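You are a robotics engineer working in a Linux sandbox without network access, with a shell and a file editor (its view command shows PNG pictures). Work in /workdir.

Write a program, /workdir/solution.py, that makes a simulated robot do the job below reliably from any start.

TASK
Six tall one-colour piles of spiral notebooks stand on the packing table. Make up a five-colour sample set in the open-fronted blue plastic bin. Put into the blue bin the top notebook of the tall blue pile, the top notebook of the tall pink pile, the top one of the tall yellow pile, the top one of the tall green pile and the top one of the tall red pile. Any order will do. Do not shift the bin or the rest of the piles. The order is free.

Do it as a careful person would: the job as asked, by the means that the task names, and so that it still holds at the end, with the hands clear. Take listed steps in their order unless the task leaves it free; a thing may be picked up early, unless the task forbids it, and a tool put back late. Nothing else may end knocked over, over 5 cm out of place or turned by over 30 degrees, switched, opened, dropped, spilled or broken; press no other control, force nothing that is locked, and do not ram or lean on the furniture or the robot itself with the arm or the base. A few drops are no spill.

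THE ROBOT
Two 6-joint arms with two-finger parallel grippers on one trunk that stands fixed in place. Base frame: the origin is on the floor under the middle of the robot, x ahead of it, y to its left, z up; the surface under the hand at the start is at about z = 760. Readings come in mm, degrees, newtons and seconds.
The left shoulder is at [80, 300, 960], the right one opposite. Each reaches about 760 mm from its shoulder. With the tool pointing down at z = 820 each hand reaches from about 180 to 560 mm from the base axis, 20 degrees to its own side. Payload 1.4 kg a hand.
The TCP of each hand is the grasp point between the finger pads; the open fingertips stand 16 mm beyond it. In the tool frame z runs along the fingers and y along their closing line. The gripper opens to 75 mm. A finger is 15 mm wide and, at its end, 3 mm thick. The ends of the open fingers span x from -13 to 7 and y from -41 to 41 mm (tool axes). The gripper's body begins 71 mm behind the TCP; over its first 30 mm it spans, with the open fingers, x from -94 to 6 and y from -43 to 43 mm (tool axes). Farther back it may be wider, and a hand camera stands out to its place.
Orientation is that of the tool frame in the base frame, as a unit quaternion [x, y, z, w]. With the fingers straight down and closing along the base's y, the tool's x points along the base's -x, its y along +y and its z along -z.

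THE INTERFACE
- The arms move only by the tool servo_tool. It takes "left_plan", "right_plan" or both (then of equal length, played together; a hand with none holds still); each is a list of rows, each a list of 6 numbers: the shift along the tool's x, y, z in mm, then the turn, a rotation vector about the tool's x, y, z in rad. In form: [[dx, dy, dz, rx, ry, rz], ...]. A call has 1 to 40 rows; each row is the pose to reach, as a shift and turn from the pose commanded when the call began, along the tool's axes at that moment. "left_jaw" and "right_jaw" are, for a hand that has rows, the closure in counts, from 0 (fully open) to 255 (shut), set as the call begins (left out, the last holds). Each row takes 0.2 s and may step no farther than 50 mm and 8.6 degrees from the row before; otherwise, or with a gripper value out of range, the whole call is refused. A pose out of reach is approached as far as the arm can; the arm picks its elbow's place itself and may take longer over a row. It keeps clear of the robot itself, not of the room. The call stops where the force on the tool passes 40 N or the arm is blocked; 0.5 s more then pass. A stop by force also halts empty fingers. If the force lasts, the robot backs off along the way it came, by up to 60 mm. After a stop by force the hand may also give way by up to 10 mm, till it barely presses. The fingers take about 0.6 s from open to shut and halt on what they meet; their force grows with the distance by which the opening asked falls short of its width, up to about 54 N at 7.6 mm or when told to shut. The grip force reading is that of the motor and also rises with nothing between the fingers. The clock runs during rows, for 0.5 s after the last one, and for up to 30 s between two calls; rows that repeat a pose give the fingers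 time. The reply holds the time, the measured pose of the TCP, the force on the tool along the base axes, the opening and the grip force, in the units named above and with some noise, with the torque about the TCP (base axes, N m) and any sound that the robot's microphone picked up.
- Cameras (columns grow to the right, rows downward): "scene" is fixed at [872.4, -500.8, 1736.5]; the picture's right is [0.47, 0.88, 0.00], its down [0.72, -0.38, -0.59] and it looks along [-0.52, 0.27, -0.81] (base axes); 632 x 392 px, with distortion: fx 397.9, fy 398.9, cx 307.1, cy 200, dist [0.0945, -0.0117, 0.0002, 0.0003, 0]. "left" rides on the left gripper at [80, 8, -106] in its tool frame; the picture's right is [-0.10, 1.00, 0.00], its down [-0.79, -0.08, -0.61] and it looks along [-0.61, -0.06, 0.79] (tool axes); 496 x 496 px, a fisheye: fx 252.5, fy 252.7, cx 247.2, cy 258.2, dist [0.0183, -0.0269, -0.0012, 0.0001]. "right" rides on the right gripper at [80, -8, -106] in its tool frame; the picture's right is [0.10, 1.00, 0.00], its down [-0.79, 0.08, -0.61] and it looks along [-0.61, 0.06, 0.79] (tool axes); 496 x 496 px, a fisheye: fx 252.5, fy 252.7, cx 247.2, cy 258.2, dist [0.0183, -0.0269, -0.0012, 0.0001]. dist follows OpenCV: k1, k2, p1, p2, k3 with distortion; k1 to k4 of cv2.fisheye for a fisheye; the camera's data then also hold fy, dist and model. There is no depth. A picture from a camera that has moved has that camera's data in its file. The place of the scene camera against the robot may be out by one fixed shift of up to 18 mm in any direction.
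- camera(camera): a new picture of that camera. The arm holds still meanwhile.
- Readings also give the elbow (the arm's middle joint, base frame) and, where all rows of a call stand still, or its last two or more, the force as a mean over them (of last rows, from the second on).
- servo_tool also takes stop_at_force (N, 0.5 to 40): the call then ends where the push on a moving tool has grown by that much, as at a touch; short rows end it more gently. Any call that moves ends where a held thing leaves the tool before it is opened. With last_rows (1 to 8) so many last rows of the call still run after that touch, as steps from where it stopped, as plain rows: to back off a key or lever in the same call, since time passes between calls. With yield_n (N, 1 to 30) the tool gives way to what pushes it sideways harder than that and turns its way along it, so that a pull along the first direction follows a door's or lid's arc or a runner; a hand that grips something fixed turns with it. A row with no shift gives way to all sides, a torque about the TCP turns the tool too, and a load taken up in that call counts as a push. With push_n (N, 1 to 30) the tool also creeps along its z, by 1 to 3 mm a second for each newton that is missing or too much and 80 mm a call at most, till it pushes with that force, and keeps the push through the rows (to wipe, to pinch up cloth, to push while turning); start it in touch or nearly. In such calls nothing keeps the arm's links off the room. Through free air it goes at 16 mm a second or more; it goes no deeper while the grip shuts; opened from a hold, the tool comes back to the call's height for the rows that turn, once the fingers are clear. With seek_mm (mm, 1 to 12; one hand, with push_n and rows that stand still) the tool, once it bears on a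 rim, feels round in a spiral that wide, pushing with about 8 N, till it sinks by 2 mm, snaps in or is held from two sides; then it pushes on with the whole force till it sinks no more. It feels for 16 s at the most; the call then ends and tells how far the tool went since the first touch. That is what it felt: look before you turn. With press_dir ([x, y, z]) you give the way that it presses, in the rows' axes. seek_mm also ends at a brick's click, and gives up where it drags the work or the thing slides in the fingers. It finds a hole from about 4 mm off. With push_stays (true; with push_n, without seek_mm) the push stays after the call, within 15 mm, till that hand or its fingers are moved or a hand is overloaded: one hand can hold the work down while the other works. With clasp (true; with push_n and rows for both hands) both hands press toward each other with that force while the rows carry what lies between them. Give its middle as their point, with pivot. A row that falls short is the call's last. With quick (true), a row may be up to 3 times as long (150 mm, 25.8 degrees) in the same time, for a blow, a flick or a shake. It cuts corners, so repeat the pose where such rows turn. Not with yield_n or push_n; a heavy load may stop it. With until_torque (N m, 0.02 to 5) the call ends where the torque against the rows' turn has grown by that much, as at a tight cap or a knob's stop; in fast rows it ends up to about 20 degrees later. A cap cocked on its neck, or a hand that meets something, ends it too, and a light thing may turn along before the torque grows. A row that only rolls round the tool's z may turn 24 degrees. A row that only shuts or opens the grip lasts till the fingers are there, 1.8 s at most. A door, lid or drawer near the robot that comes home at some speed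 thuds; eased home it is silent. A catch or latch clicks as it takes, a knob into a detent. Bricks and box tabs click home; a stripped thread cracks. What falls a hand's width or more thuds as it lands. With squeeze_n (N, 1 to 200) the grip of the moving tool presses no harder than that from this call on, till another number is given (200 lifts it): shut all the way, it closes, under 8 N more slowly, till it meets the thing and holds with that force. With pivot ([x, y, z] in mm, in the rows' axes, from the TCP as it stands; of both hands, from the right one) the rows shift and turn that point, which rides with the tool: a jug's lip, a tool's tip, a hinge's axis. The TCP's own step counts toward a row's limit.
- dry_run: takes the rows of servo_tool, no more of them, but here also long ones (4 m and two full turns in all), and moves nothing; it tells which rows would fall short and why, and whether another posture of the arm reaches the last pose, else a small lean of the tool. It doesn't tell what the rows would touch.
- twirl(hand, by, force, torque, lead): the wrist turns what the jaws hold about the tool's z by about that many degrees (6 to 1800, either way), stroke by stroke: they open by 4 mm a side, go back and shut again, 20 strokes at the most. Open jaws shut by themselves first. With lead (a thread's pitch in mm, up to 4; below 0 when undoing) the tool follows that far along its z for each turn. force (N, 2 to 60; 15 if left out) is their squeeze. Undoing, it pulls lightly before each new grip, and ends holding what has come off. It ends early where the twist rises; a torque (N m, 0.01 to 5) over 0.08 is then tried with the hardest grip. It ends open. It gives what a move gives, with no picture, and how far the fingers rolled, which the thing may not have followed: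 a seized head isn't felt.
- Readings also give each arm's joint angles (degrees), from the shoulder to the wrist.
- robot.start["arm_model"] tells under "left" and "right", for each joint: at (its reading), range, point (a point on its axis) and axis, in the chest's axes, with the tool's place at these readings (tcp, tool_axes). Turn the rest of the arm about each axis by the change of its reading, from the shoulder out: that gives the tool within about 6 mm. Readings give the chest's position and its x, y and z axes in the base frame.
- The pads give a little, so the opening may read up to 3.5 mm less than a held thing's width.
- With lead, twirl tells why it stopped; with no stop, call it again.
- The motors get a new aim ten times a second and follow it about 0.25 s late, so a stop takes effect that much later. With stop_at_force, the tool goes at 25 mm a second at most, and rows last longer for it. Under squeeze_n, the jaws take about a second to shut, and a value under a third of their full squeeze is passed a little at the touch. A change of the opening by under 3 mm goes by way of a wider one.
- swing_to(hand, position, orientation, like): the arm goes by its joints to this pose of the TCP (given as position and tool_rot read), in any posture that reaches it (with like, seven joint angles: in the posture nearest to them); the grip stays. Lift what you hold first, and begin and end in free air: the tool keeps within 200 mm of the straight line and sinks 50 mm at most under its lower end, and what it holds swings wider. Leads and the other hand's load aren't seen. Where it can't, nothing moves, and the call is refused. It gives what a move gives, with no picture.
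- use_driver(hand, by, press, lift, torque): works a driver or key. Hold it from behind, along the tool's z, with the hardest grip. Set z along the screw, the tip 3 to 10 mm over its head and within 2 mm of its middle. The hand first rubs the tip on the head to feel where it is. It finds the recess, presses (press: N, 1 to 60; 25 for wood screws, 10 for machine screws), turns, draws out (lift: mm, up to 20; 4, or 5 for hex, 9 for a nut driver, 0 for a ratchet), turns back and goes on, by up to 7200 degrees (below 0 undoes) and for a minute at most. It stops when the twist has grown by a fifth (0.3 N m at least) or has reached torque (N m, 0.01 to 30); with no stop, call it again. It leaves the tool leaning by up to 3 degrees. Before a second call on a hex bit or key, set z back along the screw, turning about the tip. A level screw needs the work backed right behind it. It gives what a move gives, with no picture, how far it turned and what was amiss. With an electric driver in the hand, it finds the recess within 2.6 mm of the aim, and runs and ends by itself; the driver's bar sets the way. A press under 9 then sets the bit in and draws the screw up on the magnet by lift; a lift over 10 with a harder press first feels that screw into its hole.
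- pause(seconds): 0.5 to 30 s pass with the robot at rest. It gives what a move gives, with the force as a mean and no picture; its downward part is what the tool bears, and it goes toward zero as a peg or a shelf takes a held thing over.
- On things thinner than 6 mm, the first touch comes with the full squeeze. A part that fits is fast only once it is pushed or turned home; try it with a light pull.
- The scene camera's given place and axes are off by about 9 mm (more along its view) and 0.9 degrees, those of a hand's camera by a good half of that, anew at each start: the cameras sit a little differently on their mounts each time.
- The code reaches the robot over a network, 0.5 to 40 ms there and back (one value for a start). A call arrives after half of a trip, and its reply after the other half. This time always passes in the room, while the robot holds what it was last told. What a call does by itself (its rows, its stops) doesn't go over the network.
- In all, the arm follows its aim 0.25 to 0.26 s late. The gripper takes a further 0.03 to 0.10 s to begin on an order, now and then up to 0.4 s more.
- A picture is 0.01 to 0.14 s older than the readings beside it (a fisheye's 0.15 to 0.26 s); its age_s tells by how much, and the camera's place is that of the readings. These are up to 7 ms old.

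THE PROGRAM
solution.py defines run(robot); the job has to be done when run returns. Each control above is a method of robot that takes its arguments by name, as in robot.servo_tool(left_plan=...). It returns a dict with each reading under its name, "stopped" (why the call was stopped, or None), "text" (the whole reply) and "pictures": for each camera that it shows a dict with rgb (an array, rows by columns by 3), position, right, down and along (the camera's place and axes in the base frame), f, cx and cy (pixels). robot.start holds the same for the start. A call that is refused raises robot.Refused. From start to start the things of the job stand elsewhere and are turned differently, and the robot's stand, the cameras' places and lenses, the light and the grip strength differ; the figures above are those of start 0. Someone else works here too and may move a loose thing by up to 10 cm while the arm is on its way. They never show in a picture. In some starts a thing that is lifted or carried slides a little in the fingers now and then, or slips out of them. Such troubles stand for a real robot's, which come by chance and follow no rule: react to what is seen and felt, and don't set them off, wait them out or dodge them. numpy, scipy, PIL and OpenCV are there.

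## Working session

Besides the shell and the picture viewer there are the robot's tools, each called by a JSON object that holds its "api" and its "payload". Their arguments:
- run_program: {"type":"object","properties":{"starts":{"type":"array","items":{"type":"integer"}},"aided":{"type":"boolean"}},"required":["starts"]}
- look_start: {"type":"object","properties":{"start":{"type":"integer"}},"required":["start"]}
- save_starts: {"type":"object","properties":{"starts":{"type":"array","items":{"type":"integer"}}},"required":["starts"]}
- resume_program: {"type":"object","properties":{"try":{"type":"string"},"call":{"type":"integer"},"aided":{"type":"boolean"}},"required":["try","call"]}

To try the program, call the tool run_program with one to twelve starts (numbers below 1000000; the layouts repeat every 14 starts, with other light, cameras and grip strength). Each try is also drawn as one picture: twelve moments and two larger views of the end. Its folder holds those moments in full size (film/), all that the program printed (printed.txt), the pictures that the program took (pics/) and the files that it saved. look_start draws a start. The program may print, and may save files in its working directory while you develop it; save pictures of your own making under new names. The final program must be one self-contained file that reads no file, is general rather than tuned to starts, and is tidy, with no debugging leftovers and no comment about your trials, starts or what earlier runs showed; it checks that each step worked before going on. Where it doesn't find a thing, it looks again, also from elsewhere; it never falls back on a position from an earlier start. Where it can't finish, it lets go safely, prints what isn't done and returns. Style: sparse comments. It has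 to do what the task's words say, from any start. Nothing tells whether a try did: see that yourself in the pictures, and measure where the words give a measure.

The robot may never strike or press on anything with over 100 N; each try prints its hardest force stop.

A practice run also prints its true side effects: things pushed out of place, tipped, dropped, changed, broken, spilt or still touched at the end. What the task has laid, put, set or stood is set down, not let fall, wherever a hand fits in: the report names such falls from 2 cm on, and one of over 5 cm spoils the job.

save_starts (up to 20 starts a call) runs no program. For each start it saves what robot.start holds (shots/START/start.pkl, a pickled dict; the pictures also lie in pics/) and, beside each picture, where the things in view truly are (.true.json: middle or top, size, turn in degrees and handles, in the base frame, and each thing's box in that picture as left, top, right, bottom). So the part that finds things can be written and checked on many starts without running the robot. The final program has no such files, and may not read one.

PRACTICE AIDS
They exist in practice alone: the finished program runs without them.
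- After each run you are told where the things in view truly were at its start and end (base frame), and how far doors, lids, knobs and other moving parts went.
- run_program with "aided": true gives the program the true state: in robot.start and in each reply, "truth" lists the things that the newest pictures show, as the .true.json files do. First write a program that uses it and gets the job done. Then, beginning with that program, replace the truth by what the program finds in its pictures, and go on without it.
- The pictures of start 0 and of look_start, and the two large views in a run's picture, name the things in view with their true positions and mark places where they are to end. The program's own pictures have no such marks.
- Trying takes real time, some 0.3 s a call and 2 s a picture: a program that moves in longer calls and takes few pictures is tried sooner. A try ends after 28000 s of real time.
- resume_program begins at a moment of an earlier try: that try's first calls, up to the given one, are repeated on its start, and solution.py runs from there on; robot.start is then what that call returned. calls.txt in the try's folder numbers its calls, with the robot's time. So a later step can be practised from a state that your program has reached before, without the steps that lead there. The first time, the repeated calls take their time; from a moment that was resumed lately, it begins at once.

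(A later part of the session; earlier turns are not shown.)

```bash
cd /workdir/dev; ls; cat job.py
```

```text
arm.py
arm0.py
arm1.py
arm2.py
build.sh
cam.py
collect.py
collect2.py
dbg.py
e1.py
e2.py
job.py
job1.py
job2.py
kin.py
mont.py
old_tool_axes.py
plan.py
replay.py
see.py
see0.py
seeA.py
seeB.py
seeC.py
show.py
stats.py
t1.py
t10.py
t11.py
t12.py
t13.py
t14.py
t15.py
t16.py
t17.py
t18.py
t19.py
t2.py
t20.py
t21.py
t22.py
t23.py
t24.py
t25.py
t26.py
t27.py
t28.py
t29.py
t3.py
t30.py
t31.py
t32.py
t33.py
t34.py
t35.py
t36.py
t37.py
t38.py
t39.py
t4.py
t5.py
t6.py
t7.py
t8.py
t9.py
util.py


PILE_TOP = 912.0
TRIES = 3


def side_by_side(A, B):
    x, y, _ = apply(inv(A), B[:3, 3])
    return 70 < abs(y) < 560 and abs(x) < 25 + 0.12 * abs(y) and gap(levelled(A), levelled(B))[1] < 21


def find_piles(view):
    """The top notebook of each pile in a wide view; those that stand in one row count more."""
    found = {c: notebook_places(view, c, (550, 0), 700, [PILE_TOP], range(-90, 91, 10), 3) for c in HUES}

    def merit(colour, score, T):
        beside = [max([s for s, other in found[c] if side_by_side(T, other)], default=0) for c in HUES if c != colour]
        return score + 0.3 * sum(beside)

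    best = {c: max([(merit(c, s, T), T) for s, T in found[c]], key=lambda f: f[0], default=(0, None)) for c in HUES}
    return {c: T for c, (score, T) in best.items() if score > 1.0}


def notebook_near(view, colour, guess, radius):
    x, y, z = guess[:3, 3]
    headings = heading_of(guess) + np.array([-10, 0, 10])
    places = notebook_places(view, colour, (x, y), radius, z + np.array([-28, -14, 0, 14, 28]), headings, 3)
    fits = [fit_notebook(view, colour, T, [30, 30, 30, 5, 5, 10]) for _, T in places]
    fits = [(T, score - 0.02 * max(0, gap(T, levelled(T))[1] - 7)) for T, score in fits]
    return max(fits, key=lambda fit: fit[1], default=(guess, 0.0))


def standing(bin_):
    return pose(turn(UP, heading_of(bin_)), [bin_[0, 3], bin_[1, 3], BENCH])


def bin_near(view, guess, radius):
    steps = np.arange(-radius, radius + 1, 45)
    T, score = best_bin(view, [guess @ shift(x, y) for x in steps for y in steps], [30, 30, 12, 3, 3, 10])
    if radius and T is not None:
        again = [standing(T) @ spin(UP, deg) for deg in (-12, 0, 12)]
        T, score = best_bin(view, again + [T], [30, 30, 12, 3, 3, 10])
    return T, score


def bin_anywhere(view):
    return best_bin(view, bin_guesses(view), [60, 60, 15, 3, 3, 40] if view.fisheye else [60, 60, 10, 1, 1, 40])


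@contextmanager
def reported(what):
    try:
        yield
    except Setback as setback:
        print(f"{what}: {setback}")
        note("SETBACK", what, setback)


class Job:
    def __init__(self, robot):
        self.robot = robot
        self.arms = [Arm(robot, "left"), Arm(robot, "right")]
        self.active = None
        self.bin, self.hover, self.stack = None, None, []
        self.books, self.from_afar, self.tried = {}, set(), []
        self.waiting, self.done = list(HUES), []
        self.lifted_from = {}

    def scene(self):
        return View(self.robot.camera(camera="scene")["pictures"]["scene"])

    def boxes(self):
        return pile_boxes(self.books.values()) + [CHEST]

    def travel(self, arm, goal):
        if self.active is not arm:
            self.park()
        self.active = arm
        arm.travel(goal, self.boxes() + [TABLES] + ([] if self.bin is None else [bin_block(self.bin, 20)]))

    def park(self):
        if self.active:
            self.travel(self.active, self.active.rest)
        self.active = None

    def views(self):
        """Pictures from one place after another, for things that have to be searched for."""
        self.park()
        yield self.scene()
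        for arm, yaw in product(self.arms, (15, -20, -55)):
            if arm.load is None:
                self.travel(arm, arm.lookout(yaw))
                yield arm.look()

    def survey(self):
        for arm in self.arms:
            self.active = arm
            arm.way_out = [shift(0, 0, 90) @ arm.now]
            self.park()
        view = self.scene()
        self.books = find_piles(view)
        self.from_afar = set(self.books)
        T, score = bin_anywhere(view)
        note("survey", score, list(self.books))
        if score > 0.55:
            self.bin = standing(T)

    def find_bin(self):
        for view in self.views():
            T, score = bin_anywhere(view)
            note("find_bin", score)
            if score > 0.55:
                self.bin = standing(T)
                return
        raise Setback("the bin is nowhere to be seen")

    def find_pile(self, colour):
        for view in self.views():
            found = find_piles(view)
            note("find_pile", list(found))
            if colour in found and (colour not in self.books or gap(found[colour], self.books[colour])[0] > 40):
                self.books = found | self.books | {colour: found[colour]}
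                return
        raise Setback("its pile is nowhere to be seen")

    def see_bin(self, arm, guess, radius):
        view = arm.look()
        T, score = bin_near(view, guess, radius)
        note("bin", score, offset(guess, T) if T is not None else None)
        if score < 0.5:
            T, score = bin_anywhere(view)
            note("anywhere", score)
        if score < 0.5:
            self.find_bin()
            raise Setback("the bin was not where it had seemed to be")
        far, angle = gap(T, guess)
        same = angle < 12 and far < (40 if arm.sightings else 80)
        T = arm.learn(T, self.bin if same else standing(T), np.array([20, 20, 4, 2, 2, 4]))
        view.T = arm.now @ arm.camera.mount
        self.bin = standing(T)
        note("   bias", arm.kin.bias, offset(self.bin, T))
        return T, view

    def choose(self, colour):
        """The arm, grasp and placing that suit both this notebook and the bin best."""
        boxes, places = self.boxes(), {}
        best, least = None, np.inf
        for (base, grasp), arm in product(GRASPS, self.arms):
            base += 1.5 * (self.active not in (None, arm))
            base += 2 * sum((c == colour and a is arm) * (1 + (g == grasp)) for c, a, g in self.tried)
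            if base >= least:
                continue
            cost = base + pick_cost(arm.kin, self.books[colour], grasp, boxes + [bin_block(self.bin, 20)])
            key = arm, grasp.side, grasp.skew
            if cost < least and key not in places:
                places[key] = best_place(arm.kin, self.bin, self.stack, hold(grasp), boxes, least - base)
            if cost < least and places[key][0] and cost + places[key][2] < least:
                best, least = (arm, grasp, places[key][1]), cost + places[key][2]
        if best is None:
            raise Setback("no arm reaches both the notebook and the bin")
        note("choose", best[0].side, best[1], least)
        return best

    def approach(self, colour):
        """Brings a hand above the notebook and finds it there."""
        if self.bin is None:
            self.find_bin()
        if colour not in self.books:
            self.find_pile(colour)
        for _ in range(5):
            guess = self.books[colour]
            arm, grasp, placing = self.choose(colour)
            self.hover = placing.hover
            if not arm.sightings:
                self.travel(arm, shift(0, 0, 20) @ self.hover)
                self.see_bin(arm, self.bin, 90)
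                continue
            self.travel(arm, pick_poses(guess, grasp).above)
            view = arm.look()
            book, score = notebook_near(view, colour, guess, 60)
            if score < 0.6:
                book, score = notebook_near(view, colour, guess, 160)
            note("above", colour, arm.side, grasp, score, offset(guess, book))
            if score < 0.55:
                self.tried.append((colour, arm, grasp))
                self.find_pile(colour)
                continue
            if gap(guess, book)[0] < 70:
                book = arm.learn(book, guess, np.array([20, 20, 12, 3, 3, 5]))
                view.T = arm.now @ arm.camera.mount
            note("   bias", arm.kin.bias, offset(guess, book), book[:3, 3])
            self.update_piles(view, colour, book)
            if gap(guess, book)[0] < 50 and pick_cost(arm.kin, book, grasp, [bin_block(self.bin, 10)]) < 7:
                return arm, grasp, book
        raise Setback("no steady view of the notebook")

    def update_piles(self, view, colour, book):
        error = shift(*(book - self.books[colour])[:2, 3])
        if colour in self.from_afar and np.linalg.norm(error[:3, 3]) < 60:
            for other in self.from_afar:
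                self.books[other] = error @ self.books[other]
        self.from_afar.discard(colour)
        self.books[colour] = levelled(book)
        for other in HUES.keys() - self.books.keys():
            T, score = notebook_near(view, other, levelled(book), 250)
            note("other", other, score, T[:3, 3])
            if score > 0.55 and side_by_side(book, T):
                self.books[other] = levelled(T)

    def sight(self, arm, colour, book):
        view = arm.look()
        seen, score = fit_notebook(view, colour, book, [10, 10, 10, 3, 3, 4])
        if score < 0.7:
            note("WEAK", score, offset(book, seen))
            seen, score = max((seen, score), notebook_near(view, colour, book, 45), key=lambda fit: fit[1])
        note("sight", score, offset(book, seen))
        if score < 0.62:
            raise Setback("lost sight of the notebook")
        return seen

    def pinch(self, colour):
        """Creeps up on the notebook, looking again at each stop, and shuts the fingers on its near end."""
        arm, grasp, book = self.approach(colour)
        self.tried.append((colour, arm, grasp))
        for stage, within, steady in (("before", 4, 14), ("edge", 2, 7)):
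            for _ in range(3):
                poses = pick_poses(book, grasp)
                arm.way_out = [shift(*-8 * book[:3, 0]) @ poses.before, poses.above]
                arm.settle(getattr(poses, stage), within, step=5 * within)
                book, before = self.sight(arm, colour, book), book
                note(stage, offset(getattr(poses, stage), arm.now))
                if gap(book, before)[0] < steady:
                    break
            else:
                raise Setback("the notebook shows in a new place each time")
        if colour in self.lifted_from and book[2, 3] < self.lifted_from[colour] - 5:
            self.waiting.remove(colour)
            raise Setback("the notebook is no longer on its pile")
        poses = pick_poses(book, grasp)
        arm.settle(poses.under, 2.5, step=8)
        pushed = apply(inv(book) @ self.sight(arm, colour, book), NEAR_EDGE) - NEAR_EDGE
        note("under", pushed, offset(poses.under, arm.now))
        if pushed[0] > 10 or abs(pushed[2]) > 6:
            raise Setback("the finger did not get under the notebook")
        arm.way_out.insert(0, poses.under)
        arm.settle(poses.shut, 3, step=8)
        arm.grip(255)
        note("gap", arm.opening)
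        if arm.opening > THICK and not arm.holds():
            arm.grip(0)
            raise Setback("the fingers met more than one notebook")
        arm.way_out = [poses.lifted, poses.away]
        if not arm.holds():
            raise Setback("the fingers missed the notebook")
        arm.load, self.lifted_from[colour] = hold(grasp), book[2, 3]
        return arm, Pick(*map(arm.kin.inverse, poses))

    def put_back(self, arm, joints):
        poses = Pick(*map(arm.kin.forward, joints))
        self.travel(arm, poses.away)
        arm.settle(poses.lifted, 4)
        arm.settle(poses.shut, 3, step=8)
        arm.grip(0)
        arm.load, arm.way_out = None, [poses.under, poses.before, poses.above]

    def placing(self, arm, bin_):
        lean, poses, cost = best_place(arm.kin, bin_, self.stack, arm.load, self.boxes())
        if poses is None:
            raise Setback("this hand does not get into the bin")
        note(lean, cost, len(poses.lay))
        return lean, poses

    def place(self, arm):
        """Stands the notebook in the bin, loosens the grip and lets the notebook down on the lower finger."""
        self.travel(arm, self.placing(arm, self.bin)[1].hover)
        bin_, _ = self.see_bin(arm, self.bin, 90)
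        lean, poses = self.placing(arm, bin_)
        if gap(arm.now, poses.hover)[0] > 45:
            self.travel(arm, poses.hover)
            bin_, _ = self.see_bin(arm, bin_, 0)
            poses = place_poses(arm.kin, bin_, self.stack, arm.load, lean, self.boxes())[0] or poses
        arm.settle(poses.hover, 6)
        self.hover, arm.way_out = poses.hover, [poses.hover]
        arm.settle(poses.low, 5)
        close, _ = self.see_bin(arm, bin_, 0)
        if gap(close, bin_)[0] > 25:
            raise Setback("the bin has moved")
        poses = place_poses(arm.kin, close, self.stack, arm.load, lean, self.boxes())[0] or poses
        arm.way_out.insert(0, poses.low)
        arm.settle(shift(0, 0, 16) @ poses.down, 3, step=10)
        arm.glide(shift(0, 0, 6) @ poses.down, step=4)
        if not arm.holds():
            raise Setback("the notebook has left the fingers")
        lag, sag = arm.lag, arm.sag
        with reported("setting down"):
            arm.glide(poses.deepest, step=3)
        note("deepest", (arm.now - poses.down)[:3, 3], poses.lying[2, 3] + 750)
        held(arm, "down")
        arm.sag = sag
        arm.glide(poses.loose, step=4, lag=lag, jaw=200)
        arm.load, arm.way_out = None, poses.out
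        self.stack.append(shift(15 * lean.way) @ poses.lying)
        arm.grip(0, 3)
        if poses.lay:
            arm.glide(*poses.lay, step=8)
            note("laid", offset(poses.lay[-1], arm.now))

    def lies_in_bin(self, arm, colour):
        for rise in (0, 40, 80):
            with reported("looking into the bin"):
                if gap(arm.now, shift(0, 0, rise) @ self.hover)[0] > 25:
                    self.travel(arm, shift(0, 0, rise) @ self.hover)
                bin_, view = self.see_bin(arm, self.bin, 45)
                note("area", area_in_bin(view, colour, bin_))
                if area_in_bin(view, colour, bin_) > 25:
                    return True
        return False

    def transfer(self, colour):
        arm, way_in = self.pinch(colour)
        placed = len(self.stack)
        for _ in range(TRIES):
            with reported(colour):
                arm.withdraw()
                held(arm, "away")
                if arm.load is not None:
                    self.place(arm)
            if not arm.holds():
                break
        else:
            return self.put_back(arm, way_in)
        if len(self.stack) > placed:
            self.waiting.remove(colour)
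        arm.withdraw()
        if not self.lies_in_bin(arm, colour):
            raise Setback("the notebook does not show in the bin")
        self.done.append(colour)
        if colour in self.waiting:
            self.waiting.remove(colour)
            self.stack.append(shift(0, 0, BIN_FLOOR + LAYER * (len(self.stack) + 1)))

    def work(self):
        tries = dict.fromkeys(HUES, 0)
        while any(tries[colour] < TRIES for colour in self.waiting):
            colour = min(self.waiting, key=lambda c: (tries[c], c not in self.books))
            tries[colour] += 1
            with reported(colour):
                self.transfer(colour)


def run(robot):
    job = Job(robot)
    with reported("surveying"):
        job.survey()
    job.work()
    with reported("parking"):
        job.park()
    missing = [colour for colour in HUES if colour not in job.done]
    print("Not seen in the bin: " + ", ".join(missing) if missing else "All five notebooks lie in the bin.")
```

```bash
cd /workdir/dev; cat arm.py; cat dbg.py; cat build.sh
```

```text
class Setback(Exception):
    """A step did not work out."""


class Arm:
    """Follows the commanded joints (`aim`) and the measured ones (`joints`); soft joints keep the two apart."""

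    def __init__(self, robot, side):
        self.robot, self.side = robot, side
        self.motors, self.kin = Kinematics(side), Kinematics(side)
        self.read(robot.start)
        self.aim, self.sag = self.joints, np.zeros(6)
        self.camera = HandCamera(robot.start["pictures"][side], self.now)
        self.camera.view(robot.start["pictures"][side], self.now, self.opening)
        self.sightings, self.way_out, self.load = [], [], None

    @property
    def now(self):
        return self.kin.forward(self.joints)

    @property
    def lag(self):
        return self.aim - self.joints

    @property
    def friction(self):
        """Degrees by which each joint trails its aim while it turns, on top of its sag."""
        reach = np.linalg.norm((self.now[:3, 3] - self.kin.foot)[:2])
        return np.array([0.17, 0.2 + 0.001 * reach, 0.3, 0.25, 0.15, 0.2])

    @property
    def rest(self):
        return self.kin.forward(np.array([30 if self.side == "left" else -30, -5, 95, 60, 0, 0]))

    def lookout(self, yaw):
        return self.kin.forward(np.array([yaw if self.side == "left" else -yaw, 0, 82, 82, 0, 0]))

    def read(self, reply):
        self.joints = self.motors.inverse(reading(reply, self.side))
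        self.opening = reply[self.side + "_finger_gap"]

    def play(self, path, jaw=None):
        for first in range(0, len(path), 40):
            part = np.clip(path[first:first + 40], Kinematics.LOW + 0.5, Kinematics.HIGH - 0.5)
            start, before, lag = inv(self.motors.forward(self.aim)), self.joints, self.lag
            last_step = part[-1] - np.vstack([self.aim, part])[-3:][0]
            rows = [six(start @ self.motors.forward(q)).tolist() for q in part]
            order = {self.side + "_plan": rows} | ({} if jaw is None else {self.side + "_jaw": jaw})
            try:
                reply = self.robot.servo_tool(**order)
            except self.robot.Refused as refusal:
                raise Setback(f"the {self.side} arm refused a move: {refusal}") from None
            self.read(reply)
            self.aim = self.joints + np.clip(lag, -2, 2) if reply["stopped"] else part[-1]
            turned = self.joints - before
            self.sag = np.where((np.abs(turned) > 0.3) & (turned * last_step > 0),
                                self.lag - self.friction * np.sign(turned),
                                np.clip(self.sag, self.lag - self.friction, self.lag + self.friction))
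            if reply["stopped"]:
                raise Setback(f"the {self.side} arm stopped: {reply['stopped']}")

    def grip(self, jaw, rows=4):
        self.play([self.aim] * rows, jaw)

    def holds(self):
        return 5 < self.opening < 12

    def glide(self, *goals, step=20.0, lag=None, jaw=None):
        """Straight lines through the goals, with the aim ahead of each joint by as much as it will trail."""
        lag = self.lag if lag is None else lag
        q, friction, path = self.aim - lag, self.friction, []
        for start, goal in zip((self.kin.forward(q),) + goals, goals):
            far, angle = gap(start, goal)
            rows = int(max(far / step, angle / 5)) + 1
            for row in range(1, rows + 1):
                change = self.kin.inverse(between(start, goal, row / rows)) - q
                lag = lag + (self.sag + friction * np.sign(change) - lag) * (1 - np.exp(-np.abs(change) / 0.2))
                q = q + change
                path.append(q + lag)
        self.play(path + path[-1:], jaw)

    def settle(self, goal, within, step=20.0, tries=4):
        for _ in range(tries):
            if max(gap(self.now, goal)) < within:
                return
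            self.glide(goal, step=step)
        if gap(self.now, goal)[0] > within + 5:
            raise Setback(f"the {self.side} arm does not get where it should")

    def travel(self, goal, boxes):
        self.withdraw()
        balls = OPEN_HAND if self.load is None else loaded_hand(self.load)
        for rise in (0, 30, 40):
            if rise:
                self.glide(shift(0, 0, rise) @ self.now)
            path = route(self.kin, self.joints, self.kin.inverse(goal), balls, boxes)
            if path is not None:
                return self.play(np.array(path + path[-1:]) + self.lag)
        raise Setback(f"the {self.side} arm has no clear way")

    def withdraw(self):
        """Leaves a tight spot by the way laid out for that, and opens a hand that holds nothing."""
        way, self.way_out = self.way_out, []
        if way:
            self.glide(*way, step=15)
        if self.load is None or not self.holds():
            self.load = None
            if self.opening < 70:
                self.grip(0)

    def look(self):
        picture = self.robot.camera(camera=self.side)["pictures"][self.side]
        self.joints = self.motors.inverse(View(picture).T @ inv(self.camera.given))
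        return self.camera.view(picture, self.now, self.opening)

    def learn(self, seen, expected, spread):
        """Refits the joints' bias to things seen where they are roughly known; gives `seen` under the new bias."""
        relative = inv(self.now) @ seen
        self.sightings.append((self.joints, relative, expected, spread))

        def misses(bias):
            each = [offset(known, self.motors.forward(q + bias) @ T) / s for q, T, known, s in self.sightings]
            return np.concatenate(each + [bias / 3])

        self.kin.bias = least_squares(misses, self.kin.bias, bounds=(-8, 8), loss="soft_l1").x
        return self.now @ relative


import pickle, traceback, time
np.set_printoptions(precision=1, suppress=True, linewidth=200)
LOG = []; WALL=[0,0]; T0=time.time()
def note(*a):
    print(file=open('notes.txt','a'), *[('%.2f' % x if isinstance(x, float) else tuple(x) if isinstance(x, tuple) else x) for x in a], flush=True)
def held(arm, tag):
    arm.look(); r = LOG[-1][1]
    for u in r.get('truth', []):
        if u['name'] == 'spiral notebook' and 10 < u['tilt'] < 170: note('  true', tag, u['centre'], u['tilt'], u['foot_top_z'], apply(inv(arm.now), u['centre']))
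class Spy:
    def __init__(self, robot): self.robot, self.start, self.Refused = robot, robot.start, robot.Refused
    def servo_tool(self, **k):
        t=time.time(); r = self.robot.servo_tool(**k); WALL[0]+=time.time()-t; LOG.append(('move', dict({a: b for a, b in r.items() if a != 'pictures'}, order=k)))
        for a in r:
            if 'reach' in a or 'sound' in a or 'heard' in a: note('!!', r['t'], a, r[a])
        if r['stopped']: note('!! STOP', r['t'], r['stopped'])
        return r
    def camera(self, **k):
        t=time.time(); r = self.robot.camera(**k); WALL[1]+=time.time()-t; LOG.append(('look', r))
        for u in r.get('truth', []):
            if u['name'] == 'parts bin':
                key = (u['centre'], u['yaw'])
                if key != getattr(self, 'bin', None): note('  true bin', key)
                self.bin = key
        return r
_play = Arm.play
def play(self, *a):
    try: return _play(self, *a)
    finally: LOG[-1][1].update(aim=self.aim, joints=self.joints, side=self.side)
Arm.play = play
_run = run
def run(robot):
    spy = Spy(robot)
    try: _run(spy)
    except Exception as e:
        note(traceback.format_exc()); print(repr(e))
        for c in ('scene', 'left', 'right'): spy.camera(camera=c)
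    note('wall', time.time()-T0, WALL, time.process_time())
    pickle.dump([('start', robot.start)] + LOG, open('log.pkl', 'wb'))
cd /workdir/dev
if [ "$1" = final ]; then cat kin.py cam.py see.py plan.py arm.py job.py | python3 strip.py > ../solution.py
else cat kin.py cam.py see.py plan.py arm.py job.py dbg.py > ../solution.py; fi
```

```bash
cd /workdir/dev; cat kin.py cam.py plan.py
```

```text
"""Pinches the top notebook of five piles by its overhanging end and lays each one into the blue bin."""
from collections import namedtuple
from contextlib import contextmanager
from itertools import product

import cv2
import numpy as np
from scipy.optimize import least_squares
from scipy.spatial.transform import Rotation as Rot

AHEAD, LEFT, UP = np.eye(3)


def unit(v):
    return np.asarray(v, float) / np.linalg.norm(v)


def turn(axis, deg):
    return cv2.Rodrigues(unit(axis) * np.radians(deg))[0]


def cross(a, b):
    return np.array([a[1] * b[2] - a[2] * b[1], a[2] * b[0] - a[0] * b[2], a[0] * b[1] - a[1] * b[0]])


def pose(R, p):
    T = np.eye(4)
    T[:3, :3], T[:3, 3] = R, p
    return T


def shift(x=0.0, y=0.0, z=0.0):
    return pose(np.eye(3), [x, y, z])


def spin(axis, deg, about=(0.0, 0.0, 0.0)):
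    R = turn(axis, deg)
    return pose(R, about - R @ about)


def inv(T):
    return pose(T[:3, :3].T, -T[:3, :3].T @ T[:3, 3])


def apply(T, pts):
    return np.asarray(pts, float) @ T[:3, :3].T + T[:3, 3]


def six(T):
    return np.r_[T[:3, 3], Rot.from_matrix(T[:3, :3]).as_rotvec()]


def from_six(v):
    return pose(cv2.Rodrigues(np.array(v[3:], float))[0], v[:3])


def gap(A, B):
    d = six(inv(A) @ B)
    return np.linalg.norm(d[:3]), np.degrees(np.linalg.norm(d[3:]))


def between(A, B, share):
    return A @ from_six(six(inv(A) @ B) * share)


def heading_of(T):
    return np.degrees(np.arctan2(T[1, 0], T[0, 0]))


def levelled(T):
    return pose(turn(UP, heading_of(T)), T[:3, 3])


class Kinematics:
    """Joints as read, in degrees: yaw, upper arm, elbow, wrist pitch, wrist side, roll; `bias` makes them true."""
    UPPER, FORE, LINK, CRANK = 264.0, 252.2, 74.0, 13.8
    WRIST = np.array([-44.0, 0.0, -166.3])
    LOW = np.array([-140.0, -88, 20, -88, -88, -118])
    HIGH = np.array([140.0, 118, 175, 88, 88, 118])

    def __init__(self, side):
        self.foot = np.array([60.0, 300.0 if side == "left" else -300.0, 960.0])
        self.bias = np.zeros(6)

    def frames(self, q):
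        q = q + self.bias
        yaw = turn(UP, q[0])
        out, normal = yaw[:, 0], yaw[:, 1]

        def along(deg):
            return out * np.sin(np.radians(deg)) + UP * np.cos(np.radians(deg))

        shoulder = self.foot + 20 * out
        elbow = shoulder + self.UPPER * along(q[1])
        pitch = elbow + self.FORE * along(q[1] + q[2] - self.CRANK)
        link = along(q[1] + q[2] + q[3])
        wrist = pitch + self.LINK * link
        across = cross(normal, link)
        R = turn(across, q[4]) @ np.array([across, normal, link]).T @ turn(UP, q[5])
        return shoulder, elbow, pitch, wrist, across, pose(R, wrist - R @ self.WRIST)

    def forward(self, q):
        return self.frames(q)[-1]

    def inverse(self, T):
        R = T[:3, :3]
        w = apply(T, self.WRIST) - self.foot
        yaw = np.arctan2(w[1], w[0])
        out = np.array([np.cos(yaw), np.sin(yaw), 0.0])
        normal = cross(UP, out)
        total = np.arctan2(R[:, 2] @ out, R[2, 2]) % (2 * np.pi)
        link = out * np.sin(total) + UP * np.cos(total)
        side = -np.degrees(np.arcsin(np.clip(R[:, 2] @ normal, -1, 1)))
        across = cross(normal, link)
        roll = np.degrees(np.arctan2(-across @ R[:, 1], across @ R[:, 0]))
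        d = w - 20 * out - self.LINK * link
        r = np.linalg.norm(d)
        c = np.clip((r * r - self.UPPER ** 2 - self.FORE ** 2) / (2 * self.UPPER * self.FORE), -1, 1)
        bend = np.arccos(c)
        upper = np.arctan2(d @ out, d[2]) - np.arctan2(self.FORE * np.sin(bend), self.UPPER + self.FORE * c)
        upper, elbow = np.degrees(upper), np.degrees(bend) + self.CRANK
        return np.array([np.degrees(yaw), upper, elbow, np.degrees(total) - upper - elbow, side, roll]) - self.bias

    def margin(self, T):
        """Degrees left to the nearest joint limit or to the stretched elbow."""
        q = self.inverse(T)
        return min((q - self.LOW).min(), (self.HIGH - q).min(), q[2] + min(0, self.bias[2]) - self.CRANK - 15)


def reading(reply, side):
    return pose(Rot.from_quat(reply[side + "_tool_rot"]).as_matrix(), reply[side + "_position"])


class View:
    """One picture with its lens; `T` takes camera coordinates to the base frame."""

    def __init__(self, pic):
        self.rgb = np.ascontiguousarray(pic["rgb"])
        u, _, vt = np.linalg.svd(np.c_[pic["right"], pic["down"], pic["along"]])
        self.T = pose(u @ vt, pic["position"])
        self.f = np.array([pic["f"], pic.get("fy", pic["f"])])
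        self.c = np.array([pic["cx"], pic["cy"]])
        self.dist = np.array(pic.get("dist", np.zeros(5)), float)
        self.fisheye = pic.get("model") == "fisheye"
        self.free = np.ones(self.rgb.shape[:2], np.float32)
        self.K = np.array([[self.f[0], 0, self.c[0]], [0, self.f[1], self.c[1]], [0, 0, 1]])

    def pixels(self, p):
        """Pixels of points given in camera coordinates."""
        x, y, z = p[..., 0], p[..., 1], p[..., 2]
        k = self.dist
        if self.fisheye:
            r = np.maximum(np.hypot(x, y), 1e-9)
            t = np.arctan2(r, z)
            t2 = np.minimum(t * t, 2.0)
            s = t * (1 + t2 * (k[0] + t2 * (k[1] + t2 * (k[2] + t2 * k[3])))) / r
            return np.stack([x * s, y * s], -1) * self.f + self.c
        x, y = x / np.maximum(z, 1e-3), y / np.maximum(z, 1e-3)
        r2 = np.minimum(x * x + y * y, 2.0)
        s = 1 + r2 * (k[0] + r2 * (k[1] + r2 * k[4]))
        return np.stack([x * s + 2 * k[2] * x * y + k[3] * (r2 + 2 * x * x),
                         y * s + k[2] * (r2 + 2 * y * y) + 2 * k[3] * x * y], -1) * self.f + self.c

    def project(self, pts):
        return self.pixels(apply(inv(self.T), pts))

    def rays(self, uv):
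        """Unit rays through pixels, in camera coordinates."""
        uv = np.asarray(uv, float).reshape(-1, 2)
        if self.fisheye:
            d = (uv - self.c) / self.f
            r = np.maximum(np.linalg.norm(d, axis=1), 1e-9)
            t = np.linspace(0, 1.4, 300)
            k = self.dist
            t = np.interp(r, t * (1 + k[0] * t ** 2 + k[1] * t ** 4 + k[2] * t ** 6 + k[3] * t ** 8), t)
            return np.c_[d * (np.sin(t) / r)[:, None], np.cos(t)]
        d = np.c_[cv2.undistortPoints(uv[:, None], self.K, self.dist)[:, 0], np.ones(len(uv))]
        return d / np.linalg.norm(d, axis=1)[:, None]

    def on_level(self, uv, z):
        d = self.rays(uv) @ self.T[:3, :3].T
        return self.T[:3, 3] + d * ((z - self.T[2, 3]) / np.minimum(d[:, 2], -1e-3))[:, None]


PINCH_DEPTH, FINGER_TRAVEL, LAYER = 15.5, 33.5, 10.0
NEAR_EDGE, FAR_END = np.array([-62.5, 0.0, -THICK]), np.array([62.5, 0.0, -THICK / 2])
BOOK_BALLS = np.array([(x, y, -4, 5) for x in (-58, -20, 20, 58) for y in (-37, 0, 37)], float)
CHEST = (np.eye(4), np.array([-150.0, -420, 0]), np.array([175.0, 420, 885]))
TABLES = (np.eye(4), np.array([0.0, -1500, 0]), np.array([1500.0, 1500, 825]))

# side: 1 with the camera away from the spiral; pitch: fingers against the cover; skew: fingers within its plane.
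Grasp = namedtuple("Grasp", "side pitch skew")
# way: 1 with the foot toward the bin's back wall; swerve: off the bin's axis; face: 1 with the cover up.
Lean = namedtuple("Lean", "way swerve pitch face")
Pick = namedtuple("Pick", "above before edge under shut lifted away")
Place = namedtuple("Place", "hover low down deepest loose lay out lying")


def hand_balls(opening):
    y = opening / 2
    finger = [(4, y + 2, 13, 3), (-10, y + 2, 13, 3), (1, y + 4, -5, 5), (-25, y + 4, -5, 5), (-1, y + 8, -25, 8),
              (-44, y + 8, -25, 8), (-1, y + 13, -42, 8), (-66, y + 13, -42, 8)]
    finger = np.array(finger + [(x, y + 21, z, 6) for x in (-88, -44, 1) for z in (-56, -68)])
    body = [(x, v, z, 8) for x in (-86, -44, -2) for v in (-37, 37) for z in (-79, -97)]
    behind = [(-44, 0, -115, 37), (-44, 0, -166, 42), (80, 0, -106, 26), (48, 0, -122, 15), (15, 0, -135, 15)]
    return np.vstack([finger, finger * [1, -1, 1, 1], body, behind])


OPEN_HAND, SHUT_HAND = hand_balls(75), hand_balls(THICK)


def carried(T, balls):
    return np.column_stack([apply(T, balls[:, :3]), balls[:, 3]])


def loaded_hand(grip):
    return np.vstack([SHUT_HAND, carried(inv(grip), BOOK_BALLS)])


def room(kin, tools, balls, boxes):
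    """The least distance in mm from the hand and wrist to any box over these tool poses."""
    every = []
    for T in tools:
        _, elbow, pitch, wrist, across, _ = kin.frames(kin.inverse(T))
        joints = [pitch, 0.75 * pitch + 0.25 * elbow, wrist - 35 * across, wrist - 70 * across]
        every += [carried(T, balls), np.column_stack([joints, [42, 38, 38, 38]])]
    every, least = np.vstack(every), np.inf
    for frame, low, high in boxes:
        p = apply(inv(frame), every[:, :3])
        d = np.maximum(low - p, p - high)
        least = min(least, (np.linalg.norm(np.maximum(d, 0), axis=1) + np.minimum(d.max(1), 0) - every[:, 3]).min())
    return least


def bin_block(bin_, spare):
    return bin_, np.array([-118 - spare, -75 - spare, -50]), np.array([118 + spare, 75 + spare, BIN_TALL])


def bin_sides(bin_):
    spans = [((-118, 69.5, -50), (150, 130, BIN_TALL)), ((-118, -130, -50), (150, -69.5, BIN_TALL)),
             ((111, -75, -50), (170, 75, BIN_TALL)), ((99, -75, 105), (170, 75, BIN_TALL)),
             ((-135, -75, -50), (-110, 75, BIN_LIP))]
    return [(bin_, np.array(low), np.array(high)) for low, high in spans]


def pile_boxes(books):
    """Keep-out boxes for the piles and for whatever stands beyond the ends of their row."""
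    books = [levelled(T) for T in books]
    if not books:
        return [(np.eye(4), np.array([0.0, -1500, 0]), np.array([1500.0, 1500, 940]))]
    boxes = [(T, np.array([-62.5, -45, -300]), np.array([100, 55, 2])) for T in books]
    order = sorted(books, key=lambda T: apply(inv(books[0]), T[:3, 3])[1])
    for T, s in ((order[0], -1), (order[-1], 1)):
        for near, beside, top in ((-55, 75, 30), (-165, 185, 30)):
            ends = sorted([s * beside, s * 600])
            boxes.append((T, np.array([near, ends[0], -300]), np.array([200, ends[1], top])))
    return boxes


def hold(grasp):
    """The tool in the frame of the notebook that it holds."""
    R = turn(UP, grasp.skew) @ np.array([grasp.side * LEFT, grasp.side * UP, AHEAD]).T
    lead = max(R[0] @ corner for corner in ((6, 0, 16), (-10, 0, 16)))
    at_edge = np.array([-62.5, 4 + 20 * grasp.side, -THICK / 2])
    return pose(R, at_edge + R[:, 2] * (PINCH_DEPTH - lead) / R[0, 2])


def pick_poses(book, grasp):
    """The lower finger goes under the overhang, tips the notebook up about its far edge and pinches it."""
    tipped, grip = spin(LEFT, grasp.pitch, NEAR_EDGE), hold(grasp)
    under = shift(0, 0, -8) @ tipped @ shift(0, 0, FINGER_TRAVEL) @ grip
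    raised = np.radians(grasp.pitch + 4)
    shut = shift(LENGTH * (1 - np.cos(raised)), 0, LENGTH * np.sin(raised)) @ tipped @ grip
    return Pick(*[book @ T for T in (shift(-50, 0, 85) @ under, shift(-38, 0, 0) @ under, shift(-20, 0, 0) @ under,
                                     under, shut, shift(-8, 0, 22) @ shut, shift(-60, 0, 55) @ shut)])


def pick_cost(kin, book, grasp, boxes):
    poses = pick_poses(book, grasp)
    reach = min(kin.margin(T) for T in poses)
    if reach < 3:
        return np.inf
    space = min(room(kin, [poses.above, poses.before], OPEN_HAND, boxes),
                room(kin, [poses.under], OPEN_HAND[OPEN_HAND[:, 2] < -20], boxes))
    return np.inf if space < 0 else 0.5 * max(0, 12 - reach) + 0.4 * max(0, 15 - space)


def place_poses(kin, bin_, stack, grip, lean, boxes):
    """Stands the notebook on its far end in the bin, then lets its near end down on the lower finger.

    `stack` holds the notebooks that lie there, in the bin's frame. Gives the poses and a cost.
    """
    flip = spin(AHEAD, 0 if lean.face > 0 else 180)
    ends = [lean.way * T[0, 3] + 62.5 for T in stack]
    ahead = min([90 - 0.7 * abs(lean.swerve)] + [end - 12 for end in ends[-1:] if end > 70])
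    level, lowest = (BIN_FLOOR + LAYER * sum(end + doubt > ahead for end in ends) for doubt in (10, -10))
    lying = shift(lean.way * (ahead - 62.5), 0, level) @ spin(UP, (0 if lean.way > 0 else 180) + lean.swerve)
    foot = bin_ @ lying @ shift(62.5, 0, 0)

    def leaning(pitch, height):
        return foot @ shift(0, 0, height + 4) @ spin(LEFT, pitch) @ flip @ shift(*-FAR_END) @ grip

    def centring(T, limit):
        return bin_[:3, 1] * np.clip(-apply(inv(bin_) @ T, [-44, 0, -61])[1], -limit, limit)

    aside = centring(leaning(lean.pitch, 0), 12 * max(0, 1 - abs(lean.swerve) / 15))
    down, low = shift(*aside) @ leaning(lean.pitch, 0), shift(*aside / 2) @ leaning(lean.pitch, 35)
    deepest = shift(*bin_[:3, 2] * (lowest - level - 6)) @ down
    reach = min(kin.margin(down), kin.margin(low))
    if reach < 3:
        return None, np.inf
    hovers = [shift(*-15 * foot[:3, 0]) @ leaning(lean.pitch - flatter, BIN_TALL - level + 22)
              for flatter in (0, 8, 16, 24, 32)]
    hover = max(hovers, key=lambda T: min(kin.margin(T), 12))
    entry = [between(hover, low, share) for share in (0, 0.25, 0.5, 0.75, 1)] + [down]
    reach = min(reach, *[kin.margin(T) for T in entry[:4]])
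    if reach < 3:
        return None, np.inf
    axis, _, normal = (foot @ spin(LEFT, lean.pitch))[:3, :3].T
    loose = shift(*8 * axis + centring(down, 8)) @ down
    boxes = boxes + bin_sides(bin_)
    space = min(room(kin, entry, loaded_hand(grip), boxes),
                room(kin, [loose], OPEN_HAND, boxes) - 3)
    if space < 4:
        return None, np.inf

    def near_end(pitch):
        return (foot @ spin(LEFT, pitch))[:3, 0] * -LENGTH

    lay, out, drop = [], [shift(*-38 * axis) @ loose], near_end(lean.pitch - 15)[2]
    for pitch in np.arange(lean.pitch - 20, 7, -5):
        end = near_end(pitch)
        overlap = np.clip((end[2] - 14) / -axis[2], 8, 22)
        T = shift(*end - near_end(lean.pitch) + FINGER_TRAVEL * normal + (overlap - PINCH_DEPTH) * axis) @ down
        T = shift(*centring(T, 14)) @ T
        free = shift(*-(overlap + 14) * axis) @ T
        risen = shift(0, 0, max(10, bin_[2, 3] + BIN_TALL + 15 - free[2, 3])) @ free
        if min(kin.margin(P) for P in (T, free, risen)) < 2 or room(kin, [T, free, risen], OPEN_HAND, boxes) < 13:
            break
        lay, out, drop = lay + [T], [free, risen], end[2]
    cost = 0.5 * max(0, 12 - reach) + 0.6 * max(0, 14 - space) + 0.06 * drop + 0.1 * (level - lowest)
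    lying = shift(*aside @ bin_[:3, :3]) @ lying @ shift(0, 0, 6) @ flip @ shift(0, 0, 4)
    return Place(hover, low, down, deepest, loose, lay, out + [hover], lying), cost


GRASPS = sorted(((side < 0) + 0.2 * abs(pitch - 25) + 0.15 * abs(skew) + 0.003 * skew ** 2, Grasp(side, pitch, skew))
                for side, pitch, skew in product((1, -1), (15, 20, 25, 30, 35), (0, 10, -10, 20, -20, 30, -30)))
LEANS = sorted((0.15 * abs(swerve) + 0.06 * abs(pitch - 58) + 3 * (face < 0), Lean(way, swerve, pitch, face))
               for way, swerve, pitch, face in product((1, -1), (0, 8, -8, 16, -16, 24, -24),
                                                       (42, 50, 58, 66, 74), (1, -1)))


def best_place(kin, bin_, stack, grip, boxes, limit=np.inf):
    best = None, None, limit
    for base, lean in LEANS:
        if base >= best[2]:
            break
        poses, cost = place_poses(kin, bin_, stack, grip, lean, boxes)
        if base + cost < best[2]:
            best = lean, poses, base + cost
    return best


def route(kin, start, goal, balls, boxes):
    """A path through joint space, arched as much as it takes to stay clear."""
    needed = min(25, room(kin, [kin.forward(start), kin.forward(goal)], balls, boxes) - 2)
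    for arch in (0, 5, 10, 16, 24, 32):
        def joints(share):
            q = start + (goal - start) * share + np.sin(np.pi * share) * np.array([0, -arch, 0, 0, 0, 0])
            return np.clip(q, kin.LOW, kin.HIGH)

        path = [kin.forward(joints(share)) for share in np.linspace(0, 1, 25)]
        if room(kin, path, balls, boxes) >= needed:
            steps = np.array([gap(A, B) for A, B in zip(path, path[1:])]).max(0)
            rows = int(np.ceil(1.5 * 24 * max(steps[0] / 40, steps[1] / 7))) + 1
            t = np.arange(1, rows + 1) / rows
            return [joints(share) for share in t * t * (3 - 2 * t)]
    return None
```

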